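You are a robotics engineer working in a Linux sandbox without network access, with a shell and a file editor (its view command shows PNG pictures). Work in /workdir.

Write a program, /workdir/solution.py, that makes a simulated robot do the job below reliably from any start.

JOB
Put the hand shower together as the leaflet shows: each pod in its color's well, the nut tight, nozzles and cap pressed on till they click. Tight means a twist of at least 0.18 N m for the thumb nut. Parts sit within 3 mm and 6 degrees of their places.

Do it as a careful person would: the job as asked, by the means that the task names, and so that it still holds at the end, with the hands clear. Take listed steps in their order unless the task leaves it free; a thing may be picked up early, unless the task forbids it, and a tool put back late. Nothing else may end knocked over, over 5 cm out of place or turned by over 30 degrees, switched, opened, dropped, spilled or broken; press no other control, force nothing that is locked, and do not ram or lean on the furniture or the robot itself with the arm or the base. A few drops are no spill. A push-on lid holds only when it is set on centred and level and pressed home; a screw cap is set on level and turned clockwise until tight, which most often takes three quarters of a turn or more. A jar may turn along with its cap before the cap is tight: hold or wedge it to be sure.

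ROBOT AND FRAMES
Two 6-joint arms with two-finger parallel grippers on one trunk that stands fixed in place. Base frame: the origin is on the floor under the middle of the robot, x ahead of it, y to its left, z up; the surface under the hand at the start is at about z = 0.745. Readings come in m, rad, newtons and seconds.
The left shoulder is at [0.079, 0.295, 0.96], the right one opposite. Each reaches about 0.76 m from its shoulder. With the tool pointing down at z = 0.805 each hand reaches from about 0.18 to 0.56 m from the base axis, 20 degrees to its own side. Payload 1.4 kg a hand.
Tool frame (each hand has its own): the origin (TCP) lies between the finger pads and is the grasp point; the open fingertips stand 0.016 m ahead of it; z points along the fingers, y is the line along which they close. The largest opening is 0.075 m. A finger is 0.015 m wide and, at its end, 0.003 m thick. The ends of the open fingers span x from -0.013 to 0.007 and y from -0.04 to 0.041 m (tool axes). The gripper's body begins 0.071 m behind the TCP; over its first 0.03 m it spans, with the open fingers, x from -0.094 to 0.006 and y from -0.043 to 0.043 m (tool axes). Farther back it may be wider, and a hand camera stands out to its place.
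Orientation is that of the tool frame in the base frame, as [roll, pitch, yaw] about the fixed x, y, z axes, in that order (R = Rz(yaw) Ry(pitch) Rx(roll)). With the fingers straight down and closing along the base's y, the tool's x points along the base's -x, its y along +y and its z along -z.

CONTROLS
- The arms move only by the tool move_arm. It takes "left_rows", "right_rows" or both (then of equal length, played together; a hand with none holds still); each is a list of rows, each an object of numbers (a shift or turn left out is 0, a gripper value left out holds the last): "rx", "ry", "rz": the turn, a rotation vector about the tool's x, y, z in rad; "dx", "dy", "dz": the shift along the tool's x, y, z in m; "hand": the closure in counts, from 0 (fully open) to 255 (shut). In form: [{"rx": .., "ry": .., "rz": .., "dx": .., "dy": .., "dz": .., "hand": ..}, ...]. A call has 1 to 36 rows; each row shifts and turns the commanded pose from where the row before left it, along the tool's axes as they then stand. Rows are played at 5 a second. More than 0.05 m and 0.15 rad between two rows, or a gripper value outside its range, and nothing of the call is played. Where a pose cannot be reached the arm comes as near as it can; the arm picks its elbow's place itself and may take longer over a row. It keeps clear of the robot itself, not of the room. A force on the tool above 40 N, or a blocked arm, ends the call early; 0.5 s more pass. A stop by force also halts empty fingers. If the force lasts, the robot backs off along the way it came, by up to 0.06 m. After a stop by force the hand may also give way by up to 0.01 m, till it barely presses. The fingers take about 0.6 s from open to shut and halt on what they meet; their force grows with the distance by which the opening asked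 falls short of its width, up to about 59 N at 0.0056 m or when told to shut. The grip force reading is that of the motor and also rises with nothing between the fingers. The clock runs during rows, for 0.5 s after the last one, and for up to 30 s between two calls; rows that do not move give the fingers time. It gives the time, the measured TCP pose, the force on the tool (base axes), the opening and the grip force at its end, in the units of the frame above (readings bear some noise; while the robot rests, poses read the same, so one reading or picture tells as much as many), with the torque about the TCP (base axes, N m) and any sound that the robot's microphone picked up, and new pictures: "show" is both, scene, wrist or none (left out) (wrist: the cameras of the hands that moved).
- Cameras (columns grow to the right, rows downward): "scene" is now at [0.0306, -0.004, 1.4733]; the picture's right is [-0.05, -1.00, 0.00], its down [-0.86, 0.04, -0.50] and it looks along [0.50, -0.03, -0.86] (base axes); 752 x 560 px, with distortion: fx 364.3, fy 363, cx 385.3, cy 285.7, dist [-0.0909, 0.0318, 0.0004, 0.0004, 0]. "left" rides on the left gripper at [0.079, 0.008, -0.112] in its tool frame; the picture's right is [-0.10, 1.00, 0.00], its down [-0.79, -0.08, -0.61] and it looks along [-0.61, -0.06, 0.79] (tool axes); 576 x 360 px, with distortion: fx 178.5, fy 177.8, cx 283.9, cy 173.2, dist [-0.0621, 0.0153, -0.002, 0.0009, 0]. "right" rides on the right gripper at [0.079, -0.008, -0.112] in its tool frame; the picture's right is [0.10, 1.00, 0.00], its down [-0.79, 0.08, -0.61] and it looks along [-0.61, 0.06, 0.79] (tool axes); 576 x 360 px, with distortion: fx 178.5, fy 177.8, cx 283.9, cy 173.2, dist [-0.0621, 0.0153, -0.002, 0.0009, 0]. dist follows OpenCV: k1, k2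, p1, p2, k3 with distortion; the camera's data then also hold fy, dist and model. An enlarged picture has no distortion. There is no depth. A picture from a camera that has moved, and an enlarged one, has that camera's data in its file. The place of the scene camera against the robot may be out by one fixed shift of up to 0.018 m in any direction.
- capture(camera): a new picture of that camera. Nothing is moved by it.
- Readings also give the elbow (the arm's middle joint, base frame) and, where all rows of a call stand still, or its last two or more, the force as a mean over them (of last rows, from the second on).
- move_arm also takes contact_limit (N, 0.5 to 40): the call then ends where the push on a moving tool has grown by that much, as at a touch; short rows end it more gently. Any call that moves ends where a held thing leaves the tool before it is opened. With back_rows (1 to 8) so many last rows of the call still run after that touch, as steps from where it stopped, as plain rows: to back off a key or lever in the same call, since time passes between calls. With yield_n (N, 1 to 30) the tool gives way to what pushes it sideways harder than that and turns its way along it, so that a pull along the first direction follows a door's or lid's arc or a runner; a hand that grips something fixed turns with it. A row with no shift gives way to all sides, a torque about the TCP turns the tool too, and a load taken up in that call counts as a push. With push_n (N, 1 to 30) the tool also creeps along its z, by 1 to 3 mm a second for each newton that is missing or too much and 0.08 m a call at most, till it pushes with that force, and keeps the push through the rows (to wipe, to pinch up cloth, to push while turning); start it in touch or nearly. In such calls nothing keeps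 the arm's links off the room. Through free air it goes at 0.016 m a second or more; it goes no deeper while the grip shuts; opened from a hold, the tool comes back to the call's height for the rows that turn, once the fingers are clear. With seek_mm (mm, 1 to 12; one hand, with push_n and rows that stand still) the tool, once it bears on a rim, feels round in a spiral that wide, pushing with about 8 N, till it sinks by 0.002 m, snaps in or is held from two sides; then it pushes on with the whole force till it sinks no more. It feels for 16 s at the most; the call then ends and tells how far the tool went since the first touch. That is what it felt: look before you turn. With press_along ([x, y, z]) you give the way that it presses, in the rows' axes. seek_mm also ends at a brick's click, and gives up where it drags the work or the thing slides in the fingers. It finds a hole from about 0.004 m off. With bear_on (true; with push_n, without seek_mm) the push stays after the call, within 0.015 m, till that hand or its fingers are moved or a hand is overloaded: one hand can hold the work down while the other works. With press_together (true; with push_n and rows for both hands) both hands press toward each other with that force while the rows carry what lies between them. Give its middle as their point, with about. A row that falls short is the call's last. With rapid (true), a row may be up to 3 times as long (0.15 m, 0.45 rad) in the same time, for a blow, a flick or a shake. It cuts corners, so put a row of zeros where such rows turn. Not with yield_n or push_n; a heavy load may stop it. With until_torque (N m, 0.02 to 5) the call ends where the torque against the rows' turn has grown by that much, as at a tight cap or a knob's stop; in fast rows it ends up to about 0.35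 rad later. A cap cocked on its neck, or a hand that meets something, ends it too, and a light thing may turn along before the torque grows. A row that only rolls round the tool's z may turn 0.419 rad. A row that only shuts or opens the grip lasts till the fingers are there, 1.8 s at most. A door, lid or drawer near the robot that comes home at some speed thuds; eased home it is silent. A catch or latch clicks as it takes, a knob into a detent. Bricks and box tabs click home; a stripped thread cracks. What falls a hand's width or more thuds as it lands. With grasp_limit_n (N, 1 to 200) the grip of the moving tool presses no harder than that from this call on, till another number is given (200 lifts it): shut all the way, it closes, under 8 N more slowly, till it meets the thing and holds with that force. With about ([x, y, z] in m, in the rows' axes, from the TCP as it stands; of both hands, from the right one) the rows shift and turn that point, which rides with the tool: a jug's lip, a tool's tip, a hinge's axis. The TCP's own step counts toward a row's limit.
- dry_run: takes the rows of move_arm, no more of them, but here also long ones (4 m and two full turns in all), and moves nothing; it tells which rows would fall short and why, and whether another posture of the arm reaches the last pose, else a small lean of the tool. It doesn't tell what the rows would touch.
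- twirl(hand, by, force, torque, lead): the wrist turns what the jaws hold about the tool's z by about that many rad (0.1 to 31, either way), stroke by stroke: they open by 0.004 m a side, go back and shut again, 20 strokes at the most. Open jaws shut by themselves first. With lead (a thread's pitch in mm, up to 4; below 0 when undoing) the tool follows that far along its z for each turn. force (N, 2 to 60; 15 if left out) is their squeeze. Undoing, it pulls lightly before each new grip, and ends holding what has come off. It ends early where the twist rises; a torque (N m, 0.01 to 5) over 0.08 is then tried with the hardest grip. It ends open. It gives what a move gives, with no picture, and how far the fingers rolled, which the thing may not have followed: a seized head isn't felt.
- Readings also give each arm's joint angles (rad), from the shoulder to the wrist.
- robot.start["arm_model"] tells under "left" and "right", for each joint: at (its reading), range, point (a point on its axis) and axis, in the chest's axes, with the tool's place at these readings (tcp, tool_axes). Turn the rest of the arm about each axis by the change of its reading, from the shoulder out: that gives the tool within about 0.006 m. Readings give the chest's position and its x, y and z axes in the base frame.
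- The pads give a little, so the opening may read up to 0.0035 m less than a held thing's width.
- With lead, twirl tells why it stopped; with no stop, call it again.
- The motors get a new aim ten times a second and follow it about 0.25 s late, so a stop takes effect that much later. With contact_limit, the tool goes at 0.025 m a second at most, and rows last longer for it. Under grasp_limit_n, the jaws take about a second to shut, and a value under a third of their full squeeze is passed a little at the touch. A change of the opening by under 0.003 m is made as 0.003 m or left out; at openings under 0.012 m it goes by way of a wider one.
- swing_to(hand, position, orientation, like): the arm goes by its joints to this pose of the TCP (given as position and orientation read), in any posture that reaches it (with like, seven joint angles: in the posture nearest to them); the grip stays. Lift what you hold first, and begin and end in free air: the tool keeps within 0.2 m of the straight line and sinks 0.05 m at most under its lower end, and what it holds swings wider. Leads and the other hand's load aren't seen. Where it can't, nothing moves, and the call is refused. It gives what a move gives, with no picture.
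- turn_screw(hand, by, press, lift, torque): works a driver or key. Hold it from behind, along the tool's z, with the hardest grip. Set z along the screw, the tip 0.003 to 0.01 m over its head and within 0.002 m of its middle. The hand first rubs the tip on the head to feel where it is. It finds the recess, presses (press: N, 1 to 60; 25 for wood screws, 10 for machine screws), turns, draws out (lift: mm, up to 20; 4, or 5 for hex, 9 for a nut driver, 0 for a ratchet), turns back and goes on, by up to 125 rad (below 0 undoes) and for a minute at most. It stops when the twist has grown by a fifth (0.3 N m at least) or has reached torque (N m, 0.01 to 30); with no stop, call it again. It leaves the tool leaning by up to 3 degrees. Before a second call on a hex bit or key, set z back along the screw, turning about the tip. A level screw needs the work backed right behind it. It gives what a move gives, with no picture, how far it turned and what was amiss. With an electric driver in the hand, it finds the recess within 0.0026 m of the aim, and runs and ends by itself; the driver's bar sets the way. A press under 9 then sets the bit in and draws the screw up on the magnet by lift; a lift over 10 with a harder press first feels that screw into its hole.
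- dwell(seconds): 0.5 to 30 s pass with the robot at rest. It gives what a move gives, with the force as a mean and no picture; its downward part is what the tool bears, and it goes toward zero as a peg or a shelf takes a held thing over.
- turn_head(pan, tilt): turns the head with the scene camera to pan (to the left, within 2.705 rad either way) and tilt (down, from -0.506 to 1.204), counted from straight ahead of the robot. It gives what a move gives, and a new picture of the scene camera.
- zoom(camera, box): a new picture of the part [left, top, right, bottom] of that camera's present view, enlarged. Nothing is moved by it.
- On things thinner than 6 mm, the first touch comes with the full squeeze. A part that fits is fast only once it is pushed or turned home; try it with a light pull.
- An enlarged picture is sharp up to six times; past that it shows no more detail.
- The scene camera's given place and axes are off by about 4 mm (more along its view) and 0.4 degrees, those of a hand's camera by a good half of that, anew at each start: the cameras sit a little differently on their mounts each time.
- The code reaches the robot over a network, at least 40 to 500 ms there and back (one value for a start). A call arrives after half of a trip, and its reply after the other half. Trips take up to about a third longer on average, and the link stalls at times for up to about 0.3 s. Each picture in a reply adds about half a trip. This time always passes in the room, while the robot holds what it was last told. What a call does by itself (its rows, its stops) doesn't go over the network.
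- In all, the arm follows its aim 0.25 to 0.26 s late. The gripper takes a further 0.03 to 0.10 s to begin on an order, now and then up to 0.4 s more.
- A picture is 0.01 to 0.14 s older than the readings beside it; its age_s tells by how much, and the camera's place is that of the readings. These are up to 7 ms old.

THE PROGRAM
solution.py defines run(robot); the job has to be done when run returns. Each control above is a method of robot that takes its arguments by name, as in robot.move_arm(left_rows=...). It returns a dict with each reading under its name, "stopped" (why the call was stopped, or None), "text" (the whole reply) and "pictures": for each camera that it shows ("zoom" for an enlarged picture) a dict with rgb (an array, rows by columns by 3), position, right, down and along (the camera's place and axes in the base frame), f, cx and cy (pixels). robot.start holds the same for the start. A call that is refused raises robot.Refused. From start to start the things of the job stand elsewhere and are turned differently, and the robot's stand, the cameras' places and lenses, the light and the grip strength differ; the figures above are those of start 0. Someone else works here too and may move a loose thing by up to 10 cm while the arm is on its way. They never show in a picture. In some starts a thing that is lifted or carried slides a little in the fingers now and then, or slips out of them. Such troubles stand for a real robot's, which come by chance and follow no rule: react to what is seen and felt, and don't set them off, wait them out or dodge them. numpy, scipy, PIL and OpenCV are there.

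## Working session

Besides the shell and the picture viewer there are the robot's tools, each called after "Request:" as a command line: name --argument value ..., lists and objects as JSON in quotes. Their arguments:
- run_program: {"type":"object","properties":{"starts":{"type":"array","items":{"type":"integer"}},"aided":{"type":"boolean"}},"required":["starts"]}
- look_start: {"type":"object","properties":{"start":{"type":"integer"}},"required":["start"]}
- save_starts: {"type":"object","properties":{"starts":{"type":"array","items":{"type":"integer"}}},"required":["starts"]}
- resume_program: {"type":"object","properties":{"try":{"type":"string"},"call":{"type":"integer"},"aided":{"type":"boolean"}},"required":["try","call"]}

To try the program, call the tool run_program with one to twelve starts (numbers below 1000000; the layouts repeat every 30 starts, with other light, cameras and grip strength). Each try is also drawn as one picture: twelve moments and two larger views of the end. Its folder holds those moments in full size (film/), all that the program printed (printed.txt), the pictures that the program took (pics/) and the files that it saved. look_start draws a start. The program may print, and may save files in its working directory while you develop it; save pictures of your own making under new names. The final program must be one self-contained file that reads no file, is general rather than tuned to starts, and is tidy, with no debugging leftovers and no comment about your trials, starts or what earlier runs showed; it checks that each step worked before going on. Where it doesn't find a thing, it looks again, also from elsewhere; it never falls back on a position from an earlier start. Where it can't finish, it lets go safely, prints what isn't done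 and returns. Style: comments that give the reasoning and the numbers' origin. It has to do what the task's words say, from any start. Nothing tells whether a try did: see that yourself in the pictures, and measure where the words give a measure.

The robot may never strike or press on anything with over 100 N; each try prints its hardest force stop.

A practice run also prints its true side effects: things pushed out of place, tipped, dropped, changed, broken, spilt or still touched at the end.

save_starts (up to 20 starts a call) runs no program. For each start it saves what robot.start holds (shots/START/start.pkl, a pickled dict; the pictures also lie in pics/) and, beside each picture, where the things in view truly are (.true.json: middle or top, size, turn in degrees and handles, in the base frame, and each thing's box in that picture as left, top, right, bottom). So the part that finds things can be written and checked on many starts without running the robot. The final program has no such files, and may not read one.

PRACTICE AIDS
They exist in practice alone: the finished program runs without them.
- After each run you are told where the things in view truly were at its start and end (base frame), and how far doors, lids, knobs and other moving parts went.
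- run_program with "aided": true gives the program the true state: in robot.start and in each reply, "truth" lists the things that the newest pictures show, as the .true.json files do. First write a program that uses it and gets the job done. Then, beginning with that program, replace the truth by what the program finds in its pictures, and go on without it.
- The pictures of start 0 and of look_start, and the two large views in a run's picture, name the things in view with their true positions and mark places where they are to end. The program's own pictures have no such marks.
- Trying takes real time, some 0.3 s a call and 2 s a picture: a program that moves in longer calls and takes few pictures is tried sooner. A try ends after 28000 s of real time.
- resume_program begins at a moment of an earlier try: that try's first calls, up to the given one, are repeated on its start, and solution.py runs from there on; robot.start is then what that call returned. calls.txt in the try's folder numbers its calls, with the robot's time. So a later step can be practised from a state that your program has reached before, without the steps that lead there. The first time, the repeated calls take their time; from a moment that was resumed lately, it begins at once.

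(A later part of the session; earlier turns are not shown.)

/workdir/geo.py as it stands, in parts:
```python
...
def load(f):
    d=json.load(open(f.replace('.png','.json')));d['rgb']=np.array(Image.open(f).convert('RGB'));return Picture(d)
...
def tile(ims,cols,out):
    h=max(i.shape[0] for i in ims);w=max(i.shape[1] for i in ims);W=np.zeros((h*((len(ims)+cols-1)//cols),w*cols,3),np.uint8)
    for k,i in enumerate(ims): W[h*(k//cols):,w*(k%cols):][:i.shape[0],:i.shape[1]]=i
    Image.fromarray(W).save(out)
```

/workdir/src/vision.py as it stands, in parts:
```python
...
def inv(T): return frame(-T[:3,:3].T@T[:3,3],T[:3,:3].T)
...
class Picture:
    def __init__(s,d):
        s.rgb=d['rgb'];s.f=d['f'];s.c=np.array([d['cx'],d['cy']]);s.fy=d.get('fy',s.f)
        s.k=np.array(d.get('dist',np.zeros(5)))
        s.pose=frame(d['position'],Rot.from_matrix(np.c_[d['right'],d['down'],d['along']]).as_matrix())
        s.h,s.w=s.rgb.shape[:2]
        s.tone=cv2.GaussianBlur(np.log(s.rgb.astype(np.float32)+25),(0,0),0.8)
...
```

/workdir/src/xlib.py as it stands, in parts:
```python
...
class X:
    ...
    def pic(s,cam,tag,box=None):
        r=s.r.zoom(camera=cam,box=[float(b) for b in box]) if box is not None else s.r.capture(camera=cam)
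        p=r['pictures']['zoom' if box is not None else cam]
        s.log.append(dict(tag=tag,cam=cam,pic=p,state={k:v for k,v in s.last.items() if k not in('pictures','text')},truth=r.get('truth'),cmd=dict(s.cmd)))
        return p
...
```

```bash
cd /workdir; df -h . | tail -1; mkdir -p parts; cat > parts/10_base.py <<'EOF'
"""Assemble the hand shower with two soft, sticky arms."""
import itertools
from dataclasses import dataclass

import cv2
import numpy as np
from scipy.spatial import ConvexHull
from scipy.spatial.transform import Rotation

MM = 1e-3
DEG = np.pi / 180
UP = np.array([0.0, 0.0, 1.0])
TABLE = 0.745                         # height of the table top, from the task
DOWN = np.diag([-1.0, 1.0, -1.0])     # tool axes with the fingers straight down


class Trouble(Exception):
    """A step did not work; it may be tried again after a fresh look."""


class Hopeless(Exception):
    """The job cannot be finished."""


# ---------------------------------------------------------------- rigid motions

def turn(vector):
    return Rotation.from_rotvec(vector).as_matrix()


def turn_vector(matrix):
    return Rotation.from_matrix(matrix).as_rotvec()


def frame(place=(0, 0, 0), axes=np.eye(3)):
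    pose = np.eye(4)
    pose[:3, :3], pose[:3, 3] = axes, place
    return pose


def inverse(pose):
    return frame(-pose[:3, :3].T @ pose[:3, 3], pose[:3, :3].T)


def apply(pose, points):
    return np.asarray(points) @ pose[:3, :3].T + pose[:3, 3]


def shifted(pose, shift):
    return frame(pose[:3, 3] + shift, pose[:3, :3])


def standing(xy, yaw=0.0, height=0.0):
    """Pose of an upright thing whose foot is `height` above the table."""
    return frame((xy[0], xy[1], TABLE + height), turn(UP * yaw))


def ray(angle):
    return np.array([np.cos(angle), np.sin(angle)])


def bearing(vector):
    return float(np.arctan2(vector[1], vector[0]))


def wrap(angle, period=2 * np.pi):
    return (angle + period / 2) % period - period / 2


def lean(pose):
    """Angle between a pose's z axis and the vertical."""
    return float(np.arccos(np.clip(pose[2, 2], -1, 1)))


def norm(vector):
    return float(np.linalg.norm(vector))

EOF
cat > parts/20_shapes.py <<'EOF'

# ---------------------------------------------------------------- the parts' shapes

class Shape:
    """Edges that a camera can see on a thing, and the solids that hide edges.

    Given in mm, z up from the thing's foot. tubes: (x, y, inner r, outer r, z0, z1);
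    circles: (x, y, r, z); walls, whose outlines are edges: (x, y, r, z0, z1); lines: two ends.
    """

    def __init__(self, tubes=(), circles=(), walls=(), lines=()):
        self.tubes = np.array(tubes, float).reshape(-1, 6)
        self.circles = np.array(circles, float).reshape(-1, 4)
        self.walls = np.array(walls, float).reshape(-1, 5)
        self.lines = np.array(lines, float).reshape(-1, 2, 3)

    def __add__(self, other):
        return Shape(*(np.concatenate([getattr(self, field), getattr(other, field)])
                       for field in ('tubes', 'circles', 'walls', 'lines')))

    def moved(self, x, y, z):
        return Shape(self.tubes + (x, y, 0, 0, z, z), self.circles + (x, y, 0, z),
                     self.walls + (x, y, 0, z, z), self.lines + (x, y, z))

    def edges(self, eye):
        """Points (m) and directions along the edges that are in sight from `eye`."""
        points, directions = [], []
        for x, y, radius, z in self.circles:
            count = int(np.clip(6 * radius, 10, 170))
            round_ = ray(np.arange(count) * 2 * np.pi / count).T
            points.append(np.c_[(x, y) + radius * round_, np.full(count, z)])
            directions.append(np.c_[-round_[:, 1], round_[:, 0], np.zeros(count)])
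        lines = list(self.lines)
        for x, y, radius, z0, z1 in self.walls:
            away = eye[:2] / MM - (x, y)
            if norm(away) > 1.2 * radius:
                for angle in bearing(away) + np.arccos(radius / norm(away)) * np.array([1, -1]):
                    lines.append(np.c_[np.tile((x, y) + radius * ray(angle), (2, 1)), (z0, z1)])
        for start, end in lines:
            count = max(2, int(norm(end - start) / 1.6))
            points.append(start + (np.arange(count)[:, None] + 0.5) / count * (end - start))
            directions.append(np.tile((end - start) / norm(end - start), (count, 1)))
        points, directions = np.vstack(points) * MM, np.vstack(directions)
        seen = ~self.hides(eye, points)
        return points[seen], directions[seen]

    def hides(self, eye, points, grow=-0.2):
        """Which points lie behind a solid; it is shrunk a little so as not to hide its own edges."""
        points, sight = points / MM, (eye - points) / MM
        rise = np.where(np.abs(sight[:, 2]) < 1e-6, 1e-6, sight[:, 2])
        flat = sight[:, :2]
        hidden = np.zeros(len(points), bool)
        for x, y, inner, outer, z0, z1 in self.tubes:
            ends = (np.array([[z0 - grow], [z1 + grow]]) - points[:, 2]) / rise
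            enter, leave = np.maximum(ends.min(0), 0), np.minimum(ends.max(0), 1)
            offset = points[:, :2] - (x, y)
            nearest = -(offset * flat).sum(1) / ((flat * flat).sum(1) + 1e-9)
            along = np.array([np.clip(nearest, enter, np.maximum(enter, leave)), enter, leave])
            radius = np.linalg.norm(offset + along[..., None] * flat, axis=2)
            hidden |= (leave > enter) & (radius[0] < outer + grow) & (radius.max(0) > inner - grow)
        return hidden


def square(half, z):
    corners = [(half, half, z), (-half, half, z), (-half, -half, z), (half, -half, z)]
    return [(corners[i - 1], corners[i]) for i in range(4)]


# Sizes in mm, measured by fitting these shapes to enlarged pictures of the parts.
# The body's x axis runs along its handle.
FLOOR, RIM, WELL_TOP, POST_TOP, ROD_TOP = 9.0, 24.0, 15.0, 66.0, 76.0
WELLS = [29 * ray(angle * DEG) for angle in (90, 210, 330)]
HOLES = [35 * ray(angle * DEG) for angle in (0, 90, 180, 270)]

BODY = Shape(
    tubes=[(0, 0, 50, 55, 0, RIM), (0, 0, 0, 55, 0, FLOOR), (0, 0, 0, 4.2, 0, POST_TOP),
           (0, 0, 0, 3, 0, ROD_TOP)] + [(x, y, 15, 17, FLOOR, WELL_TOP) for x, y in WELLS],
    circles=[(0, 0, 55, RIM), (0, 0, 50, RIM), (0, 0, 50, FLOOR)]
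    + [(x, y, r, z) for x, y in WELLS for r, z in ((17, WELL_TOP), (15, WELL_TOP), (17, FLOOR))],
    walls=[(0, 0, 3, POST_TOP, ROD_TOP - 1)],
    lines=square(4, POST_TOP)
    + [((x, y, FLOOR), (x, y, POST_TOP)) for x in (-4, 4) for y in (-4, 4)])
POD = Shape(tubes=[(0, 0, 0, 14, 0, 26)], circles=[(0, 0, 14, 26), (0, 0, 14, 0)],
            walls=[(0, 0, 14, 0, 26)])
RING = Shape(tubes=[(0, 0, 45.5, 55, 5, 19), (0, 0, 45.5, 49.5, 0, 19)],
             circles=[(0, 0, 55, 19), (0, 0, 45.5, 19), (0, 0, 55, 5), (0, 0, 45.5, 0)],
             walls=[(0, 0, 55, 5, 19)])
SPREADER = Shape(tubes=[(0, 0, 6.2, 44.5, 0, 3), (0, 0, 6.2, 9.6, 0, 17)],
                 circles=[(0, 0, 44.5, 3), (0, 0, 9.6, 17), (0, 0, 6.2, 17), (0, 0, 9.6, 3)],
                 walls=[(0, 0, 9.6, 3, 17)])
ROTOR = Shape(tubes=[(0, 0, 10.4, 23.6, 0, 13)],
              circles=[(0, 0, 23.6, 13), (0, 0, 13.6, 13), (0, 0, 10.4, 13), (0, 0, 23.6, 0),
                       (0, 0, 10.4, 0)],
              walls=[(0, 0, 23.6, 0, 13)])
FACE = Shape(tubes=[(0, 0, 0, 55, 0, 17), (0, 0, 0, 54, 0, 18), (0, 0, 0, 13, 0, 29.5)],
             circles=[(0, 0, 54, 18), (0, 0, 55, 0), (0, 0, 13, 29.5), (0, 0, 13, 18)]
             + [(x, y, 9, 18) for x, y in HOLES],
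             walls=[(0, 0, 55, 0, 17)], lines=square(4.25, 29.5))
NUT = Shape(tubes=[(0, 0, 0, 13.3, 0, 12), (0, 0, 0, 8, 0, 18)],
            circles=[(0, 0, 13.3, 12), (0, 0, 13.3, 0), (0, 0, 8, 18), (0, 0, 8, 12),
                     (0, 0, 3.3, 18)],
            walls=[(0, 0, 13.3, 0, 12)])
NOZZLE = Shape(tubes=[(0, 0, 0, 11, 6, 15), (0, 0, 0, 8, 0, 16)],
               circles=[(0, 0, 11, 15), (0, 0, 11, 6)], walls=[(0, 0, 11, 6, 15)])
CAP = Shape(tubes=[(0, 0, 0, 12.5, 0, 11.5)], circles=[(0, 0, 12.5, 11.5), (0, 0, 12.5, 0)],
            walls=[(0, 0, 12.5, 0, 11.5)])


@dataclass(frozen=True)
class Kind:
    """What is known of a sort of part; lengths in mm."""
    name: str
    shape: Shape
    radius: float        # of its footprint
    height: float
    width: float         # between the pads
    tip: float           # height of the fingertips above its foot when it is gripped
    seat: float = 0.0    # height of its foot above the table once it is fitted
    entries: tuple = ()  # heights above the seat at which it passes into something narrow
    offset: float = 0.0  # from its axis to where it is gripped


SHOWER = Kind('body', BODY, 55, ROD_TOP, 8, 30)
PODS = [Kind(colour + ' pod', POD, 14, 26, 28, 12, FLOOR, (WELL_TOP - FLOOR,))
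        for colour in ('white', 'black', 'orange')]
SPACER = Kind('spacer ring', RING, 55, 19, 9.5, 8, RIM - 5, (5,), 50.25)
PLATE = Kind('spreader plate', SPREADER, 44.5, 17, 19.2, 6, 35, (ROD_TOP - 35, POST_TOP - 35))
WHEEL = Kind('rotor', ROTOR, 23.6, 13, 47.2, 3, 38, (14,))
FRONT = Kind('face plate', FACE, 55, 29.5, 26, 20.5, 38, (23, 13))
THUMB = Kind('thumb nut', NUT, 13.6, 18, 26.6, 3, 67.5, (8.5,))
SPRAY = Kind('nozzle', NOZZLE, 11, 17, 22, 8, 50, (6,))
COVER = Kind('cap', CAP, 12.5, 15, 25, 2.5, 79.5, (6,))


class Part:
    """A loose part, or the body: where it stands and, once fitted, where in the body."""

    def __init__(self, kind, xy, yaw=0.0):
        self.kind, self.xy, self.yaw = kind, np.array(xy, float), yaw
        self.slot = None

    @property
    def pose(self):
        return standing(self.xy, self.yaw)


class Fingers:
    """The two fingers at a given opening, in the tool frame (mm).

    Each is a triangular plate, 3 mm thick at its tip. The outline was triangulated from the
    hand camera at several openings. Rows: z, x of the edge toward the camera, x of the far
    edge, thickness.
    """
    SECTIONS = np.array([(15.5, 6.5, 5, 2.5), (12, 6.8, -2.5, 3), (-14, 8.3, -28, 7),
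                         (-45, 10, -58, 17), (-66, 11, -94, 25)])

    def __init__(self, opening):
        self.half = opening / MM / 2

    def corners(self, side, sections=SECTIONS):
        return np.array([(x, side * (self.half + y), z) for z, near, far, thick in sections
                         for x in (near, far) for y in (0, thick)]) * MM

    def pieces(self):
        """Corner points of convex pieces; the last is the gripper's body (from the task)."""
        body = np.array(list(itertools.product((-94, 10), (-62, 62), (-66, -100)))) * MM
        return [self.corners(side, self.SECTIONS[rows]) for side in (1, -1)
                for rows in (slice(0, 3), slice(2, 5))] + [body]

    def hides(self, eye, points):
        hidden = np.zeros(len(points), bool)
        for piece in self.pieces():
            planes = ConvexHull(piece).equations
            outside = points @ planes[:, :3].T + planes[:, 3]
            rate = (eye - points) @ planes[:, :3].T
            crossing = -outside / np.where(np.abs(rate) < 1e-9, 1e-9, rate)
            enter = np.where(rate < 0, crossing, 0).max(1).clip(0)
            hidden |= enter < np.where(rate >= 0, crossing, 1).min(1).clip(max=1)
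        return hidden

    def outline(self):
        """The edges by which the open fingers stand out against the table."""
        lines = []
        for side in (1, -1):
            outer = [(near, side * (self.half + thick), z) for z, near, _, thick in self.SECTIONS]
            inner = [(far, side * self.half, z) for z, _, far, _ in self.SECTIONS]
            end = (outer[0][0], side * (self.half + 0.4), outer[0][2])
            lines += [(outer[0], outer[2]), (outer[2], outer[3]), (outer[0], end), (end, inner[1]),
                      (inner[1], inner[2])]
        return Shape(lines=lines)

    def skin(self, camera):
        """Points over the hand's underside, the camera's housing included, for clearances."""
        z = np.r_[15.5, 12, np.arange(6, -67, -8)]
        near, far, thick = (np.interp(-z, -self.SECTIONS[:, 0], self.SECTIONS[:, i])
                            for i in (1, 2, 3))
        points = [np.c_[near + share * (far - near), side * (self.half + out * thick), z]
                  for side in (1, -1) for share in (0, 0.33, 0.67, 1) for out in (0, 1)]
        points.append([(x, y, -68) for x in np.linspace(-94, 6, 6) for y in np.linspace(-43, 43, 5)])
        housing = np.array(list(itertools.product((-13, 0, 13), (-13, 0, 13), (-26, 0)))) * MM
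        return np.vstack([np.vstack(points) * MM, apply(camera, housing)])

EOF
cat > parts/30_vision.py <<'EOF'

# ---------------------------------------------------------------- fitting shapes to pictures

@dataclass
class Match:
    """Result of a fit: the unknowns, their covariance, and the share of edges that were found."""
    x: np.ndarray
    cov: np.ndarray
    quality: float
    count: int


class Lens:
    """A camera's place (as given) and its projection."""

    def __init__(self, data):
        axes = np.c_[data['right'], data['down'], data['along']]
        self.pose = frame(data['position'], Rotation.from_matrix(axes).as_matrix())
        self.focal = np.array([data['f'], data.get('fy', data['f'])])
        self.centre = np.array([data['cx'], data['cy']])
        self.bend = np.array(data.get('dist', np.zeros(5)))[:2]
        self.size = np.array(data['rgb'].shape[1::-1])

    def project(self, points):
        """Pixels of points given in the camera's frame."""
        flat = points[..., :2] / np.maximum(points[..., 2:], 0.01)
        spread = np.minimum((flat * flat).sum(-1, keepdims=True), 4)
        return self.centre + flat * self.focal * (1 + spread * (self.bend[0] + self.bend[1] * spread))

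    def inside(self, pixels, border=3):
        return ((pixels > border) & (pixels < self.size - 1 - border)).all(-1)

    def box(self, points):
        """Zoom box round points (camera frame): the picture's shape, six times at the most."""
        pixels = self.project(points)
        low, high = pixels.min(0), pixels.max(0)
        size = self.size * np.clip(((high - low) / self.size).max(), 1 / 6, 0.98)
        corner = np.clip((low + high - size) / 2, 0, self.size - size)
        return [float(value) for value in (*corner, *(corner + size))]


class Picture(Lens):
    """A picture with its edge maps."""

    def __init__(self, data):
        super().__init__(data)
        self.rgb = np.asarray(data['rgb'], np.float32)
        smooth = cv2.GaussianBlur(self.rgb, (0, 0), 1.0)
        self.slopes = [cv2.Sobel(smooth, cv2.CV_32F, 1 - axis, axis, scale=1 / 8) for axis in (0, 1)]
        xx, yy, xy = ((self.slopes[a] * self.slopes[b]).sum(2) for a, b in ((0, 0), (1, 1), (0, 1)))
        # Most pixels show flat surfaces, so the typical slope measures the grain.
        self.faint = max(1.5, 2.2 * float(np.sqrt(np.percentile(xx + yy, 40))))
        # Edge direction as a doubled angle; its length saturates at 1 for clear edges.
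        self.grain = np.dstack([xx - yy, 2 * xy]) / (xx + yy + (1.5 * self.faint) ** 2)[..., None]

    @staticmethod
    def sample(image, pixels):
        pixels = pixels.astype(np.float32).reshape(len(pixels), -1, 2)
        return cv2.remap(image, pixels[..., 0], pixels[..., 1], cv2.INTER_LINEAR,
                         borderMode=cv2.BORDER_REPLICATE)

    def trace(self, pose, points, directions):
        """Pixels of edge points and the edges' normals in the picture."""
        pixels = self.project(apply(pose, points))
        tangent = self.project(apply(pose, points + 0.1 * MM * directions)) - pixels
        tangent /= np.linalg.norm(tangent, axis=1, keepdims=True) + 1e-12
        return pixels, np.c_[tangent[:, 1], -tangent[:, 0]]

    def shifts(self, pixels, normals, reach, grain, count):
        """The shifts of up to `reach` pixels under which most edges line up, with their scores."""
        doubled = np.c_[normals[:, 0] ** 2 - normals[:, 1] ** 2, 2 * normals[:, 0] * normals[:, 1]]
        cells = np.round(pixels).astype(int)
        low, high = cells.min(0), cells.max(0) + 1
        template = np.zeros((high[1] - low[1], high[0] - low[0], 2), np.float32)
        np.add.at(template, (cells[:, 1] - low[1], cells[:, 0] - low[0]), doubled / len(cells))
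        padded = np.pad(grain, ((reach, reach), (reach, reach), (0, 0)))
        window = padded[low[1]:high[1] + 2 * reach, low[0]:high[0] + 2 * reach]
        score = cv2.GaussianBlur(cv2.matchTemplate(window, template, cv2.TM_CCORR), (0, 0), 1.0)
        rows, columns = np.nonzero(score >= cv2.dilate(score, np.ones((7, 7))))
        best = np.argsort(-score[rows, columns])[:count]
        return [(score[rows[i], columns[i]], np.array([columns[i], rows[i]]) - reach) for i in best]

    def nearest_edges(self, pixels, normals, reach):
        """Offset along each normal to the likeliest edge within `reach`, and its clearness (0..1)."""
        steps = np.arange(-reach - 0.5, reach + 0.6, 0.5)
        line = pixels[:, None] + steps[:, None] * normals[:, None]
        across, down = (self.sample(slope, line) for slope in self.slopes)
        nx, ny = normals[:, 0, None, None], normals[:, 1, None, None]
        slope = np.linalg.norm(across * nx + down * ny, axis=2)
        askew = np.linalg.norm(across * ny - down * nx, axis=2)
        clear = slope ** 2 / (slope ** 2 + 3 * askew ** 2 + self.faint ** 2)
        peak = (slope[:, 1:-1] >= slope[:, :-2]) & (slope[:, 1:-1] > slope[:, 2:])
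        merit = peak * (clear * slope ** 0.25 * np.exp(-(steps / reach) ** 2))[:, 1:-1]
        row, best = np.arange(len(pixels)), merit.argmax(1) + 1
        before, top, after = slope[row, best - 1], slope[row, best], slope[row, best + 1]
        between = 0.25 * (before - after) / np.minimum(before - 2 * top + after, -1e-6)
        return steps[best] + between.clip(-0.5, 0.5), clear[row, best] * (merit.max(1) > 0)

    def fit(self, shape, pose_of, cov, hidden=None, blind=None, starts=3):
        """Fit a shape to the picture.

        pose_of(x) is the shape's pose in the camera's frame for the unknowns x, which are
        expected near 0 with covariance `cov`. hidden(pose, points) tells which edge points other
        things cover; `blind` marks pixels whose edges belong to other things.
        """
        prior = np.linalg.inv(cov)
        sigma = np.sqrt(np.diag(cov))
        blind = np.zeros(self.size[::-1], np.float32) if blind is None else blind

        def edges(x, border=3):
            pose = pose_of(x)
            points, directions = shape.edges(inverse(pose)[:3, 3])
            pixels, normals = self.trace(pose, points, directions)
            keep = self.inside(pixels, border)
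            if hidden is not None:
                keep &= ~hidden(pose, points)
            return points[keep], pixels[keep], normals[keep]

        def motion(x, points):
            """How the pixels move with each unknown: points x 2 x unknowns."""
            here = self.project(apply(pose_of(x), points))
            return np.dstack([self.project(apply(pose_of(x + step), points)) - here
                              for step in np.diag(sigma * 0.01)]) / (sigma * 0.01)

        def refine(x):
            for reach in (5, 3.5, 2.5, 2):
                points, pixels, normals = edges(x)
                if len(points) < 12:
                    return Match(x, cov, 0.0, 0)
                offset, clear = self.nearest_edges(pixels, normals, reach)
                usable = self.sample(blind, pixels + offset[:, None] * normals)[:, 0] < 0.5
                rates = np.einsum('pk,pku->pu', normals, motion(x, points))
                step = np.zeros(len(x))
                for _ in range(4):
                    miss = offset - rates @ step
                    # Neighbouring edge points err alike, so each counts as if good to 1.3 px only.
                    weight = usable * clear / (1 + (miss / (0.35 * reach)) ** 2) ** 2 / 1.3 ** 2
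                    normal = prior + (rates.T * weight) @ rates
                    step = np.linalg.solve(normal, (rates.T * weight) @ offset - prior @ x)
                x = x + step
            found = (usable * clear * np.exp(-(miss / 1.2) ** 2)).sum()
            return Match(x, np.linalg.inv(normal), found / max(usable.sum(), 12), int(usable.sum()))

        zero = np.zeros(len(cov))
        points, pixels, normals = edges(zero)
        if len(points) < 12:
            return Match(zero, cov, 0.0, 0)
        # Coarse search: over shifts in the picture, at several distances from the camera.
        middle = points.mean(0, keepdims=True)
        moves = motion(zero, middle)[0]
        depth = np.array([norm(apply(pose_of(step), middle)) - norm(apply(pose_of(zero), middle))
                          for step in np.diag(sigma * 0.01)]) / (sigma * 0.01)
        view = np.vstack([moves, depth])
        spread = view @ cov @ view.T
        gain = cov @ view.T @ np.linalg.inv(spread)
        reach = int(np.clip(3.5 * np.sqrt(np.linalg.eigvalsh(spread[:2, :2]).max()), 4, 130))
        depth_step = 3.0 * norm(apply(pose_of(zero), middle)) / np.ptp(pixels, axis=0).max() * 1.5
        layers = int(min(3, round(2.5 * np.sqrt(spread[2, 2]) / depth_step)))
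        grain = self.grain * (1 - blind[..., None])
        guesses = []
        for distance in depth_step * np.arange(-layers, layers + 1):
            _, pixels, normals = edges(gain @ (0, 0, distance))
            if len(pixels) >= 12:
                for score, shift in self.shifts(pixels, normals, reach, grain, starts):
                    guess = gain @ (*shift, distance)
                    guesses.append((score - 0.004 * guess @ prior @ guess, guess))
        guesses.sort(key=lambda item: -item[0])
        matches = [refine(guess) for _, guess in guesses[:starts]]
        return max(matches, key=lambda match: match.quality - 0.003 * match.x @ prior @ match.x)

EOF
cat > /tmp/f.py <<'EOF'
exec(''.join(open(f'parts/{n}.py').read() for n in ('10_base','20_shapes','30_vision')))
import pickle,time,xlib as X
from geo import tile
np.set_printoptions(precision=2,suppress=True)
ims=[]
for st in (5,9):
    s=pickle.load(open(f'shots/{st}/start.pkl','rb'));M=inverse(frame(*X.pose(s,'left')))@Lens(s['pictures']['left']).pose
    for e in [e for e in pickle.load(open(f'runs/008_start{st}/log.pkl','rb')) if 'fingerz' in e['tag']][:2]:
        pic=Picture(e['pic']);sh=Fingers(e['state']['left_width']).outline();t=time.time()
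        po=lambda x:inverse(M)@frame(x)
        m=pic.fit(sh,po,np.eye(3)*(3*MM)**2);print(m.x*1e3,np.sqrt(np.diag(m.cov))*1e3,m.quality,m.count,pic.faint,time.time()-t)
        im=cv2.resize(np.clip(255*(pic.rgb/255.)**0.6,0,255).astype(np.uint8),None,fx=1.5,fy=1.5)
        for u in pic.project(apply(po(m.x),sh.edges(M[:3,3])[0])): cv2.circle(im,tuple(int(a*1.5*16+4) for a in u),14,(0,255,0),-1,cv2.LINE_AA,4)
        ims.append(im)
tile(ims,2,'v/a.png')
EOF
./py /tmp/f.py
```

```text
/dev/vda        252G  1.6G   80G   2% /
[-3.47  0.07  1.38] [0.12 0.06 0.33] 0.6170805513213805 135 2.0435830235481265 0.11469388008117676
[-3.24  0.04  1.34] [0.21 0.05 0.51] 0.6483403906968896 136 2.032250225543976 0.052349090576171875
[-0.47 -1.65 -0.63] [0.11 0.06 0.31] 0.5981340981946828 133 2.6012603044509888 0.06570744514465332
[-0.53 -1.69 -0.13] [0.2  0.05 0.51] 0.630696903967204 136 2.499344325065613 0.05200910568237305
```

View /workdir/v/a.png

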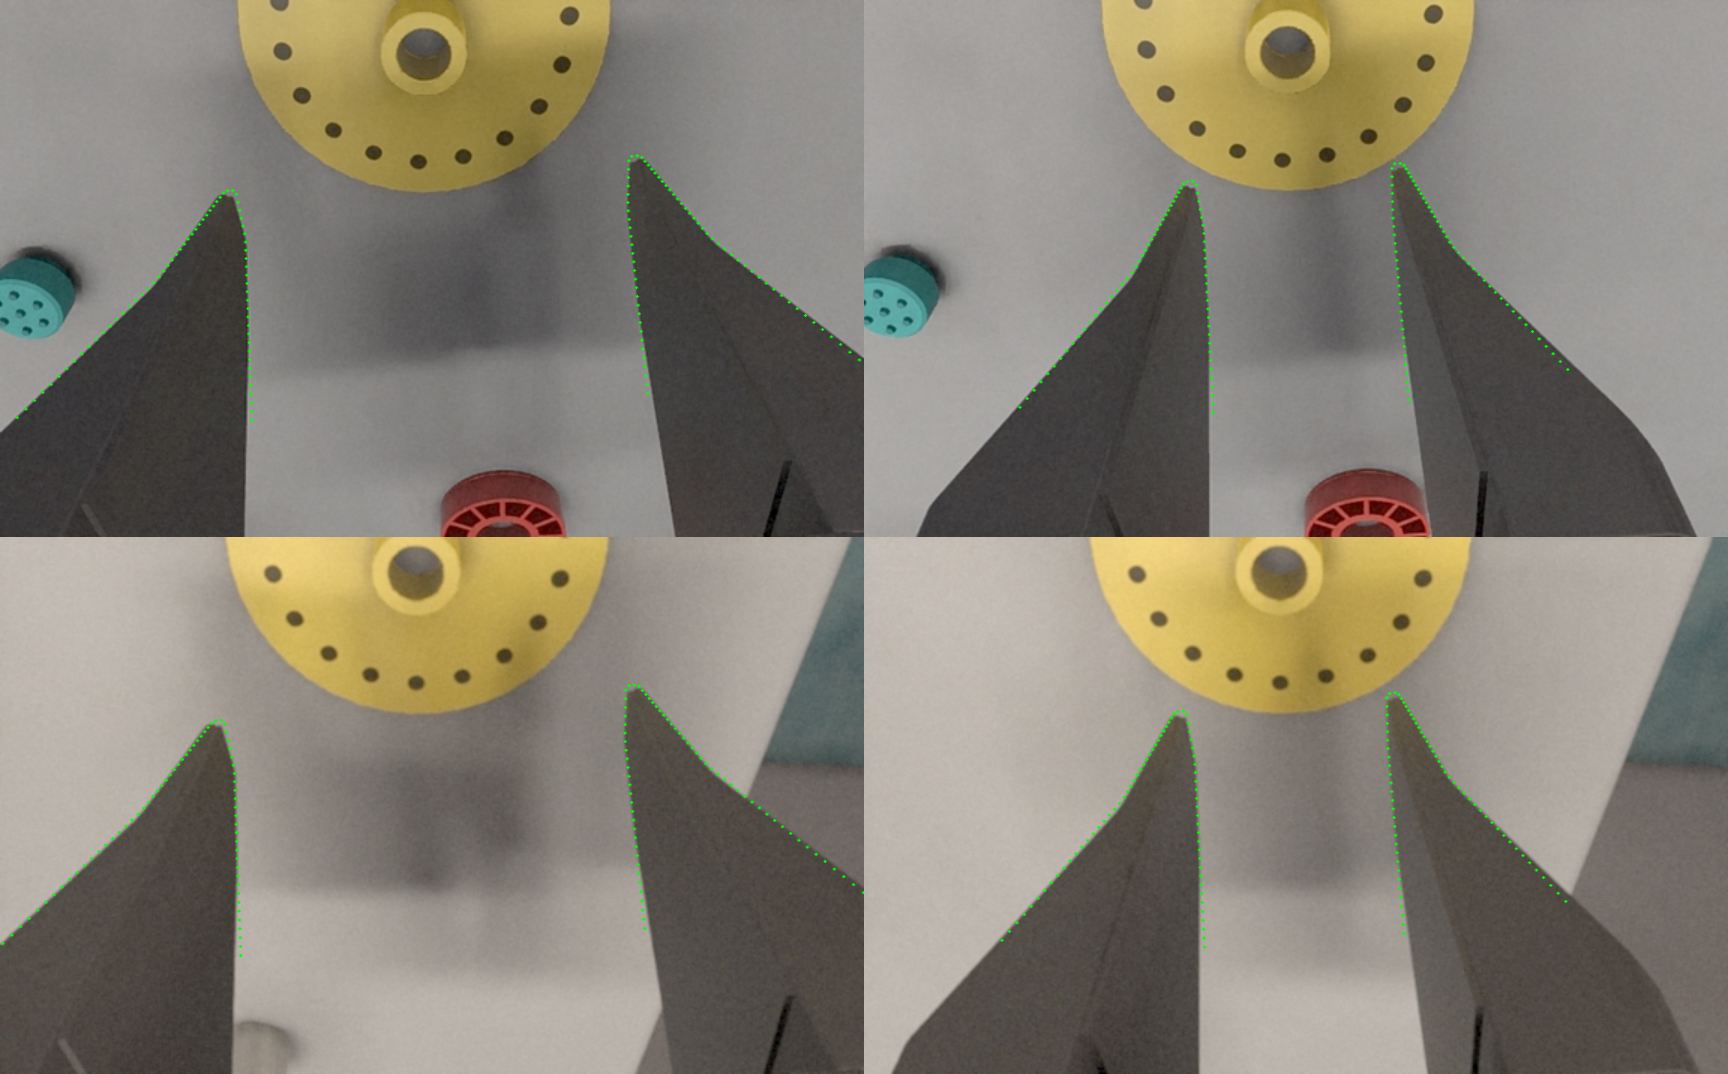

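```bash
cd /workdir && ls -la && ls parts src runs
```

```text
total 64
drwxr-xr-x  9 agent agent 4096 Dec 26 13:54 .
drwxr-xr-x 22 root  root  4096 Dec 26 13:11 ..
-rw-r--r--  1 agent agent 2758 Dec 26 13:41 geo.py
-rw-r--r--  1 agent agent 1550 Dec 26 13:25 kin.py
-rw-r--r--  1 agent agent  715 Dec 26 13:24 mont.py
drwxr-xr-x  2 agent agent 4096 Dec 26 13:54 parts
drwxr-xr-x  2 agent agent 4096 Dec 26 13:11 pics
-rwxr-xr-x  1 agent agent  116 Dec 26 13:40 py
drwxr-xr-x 11 agent agent 4096 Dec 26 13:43 runs
drwxr-xr-x 32 agent agent 4096 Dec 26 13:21 shots
-rw-r--r--  1 agent agent 5330 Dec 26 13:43 solution.py
drwxr-xr-x  2 agent agent 4096 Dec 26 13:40 src
drwxr-xr-x  3 agent agent 4096 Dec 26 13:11 start0
drwxr-xr-x  2 agent agent 4096 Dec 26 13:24 v
parts:
10_base.py
20_shapes.py
30_vision.py

runs:
003_start4
004_start4
005_start4
006_start4
007_start4
007_start5
007_start6
008_start5
008_start9

src:
vision.py
xlib.py
```

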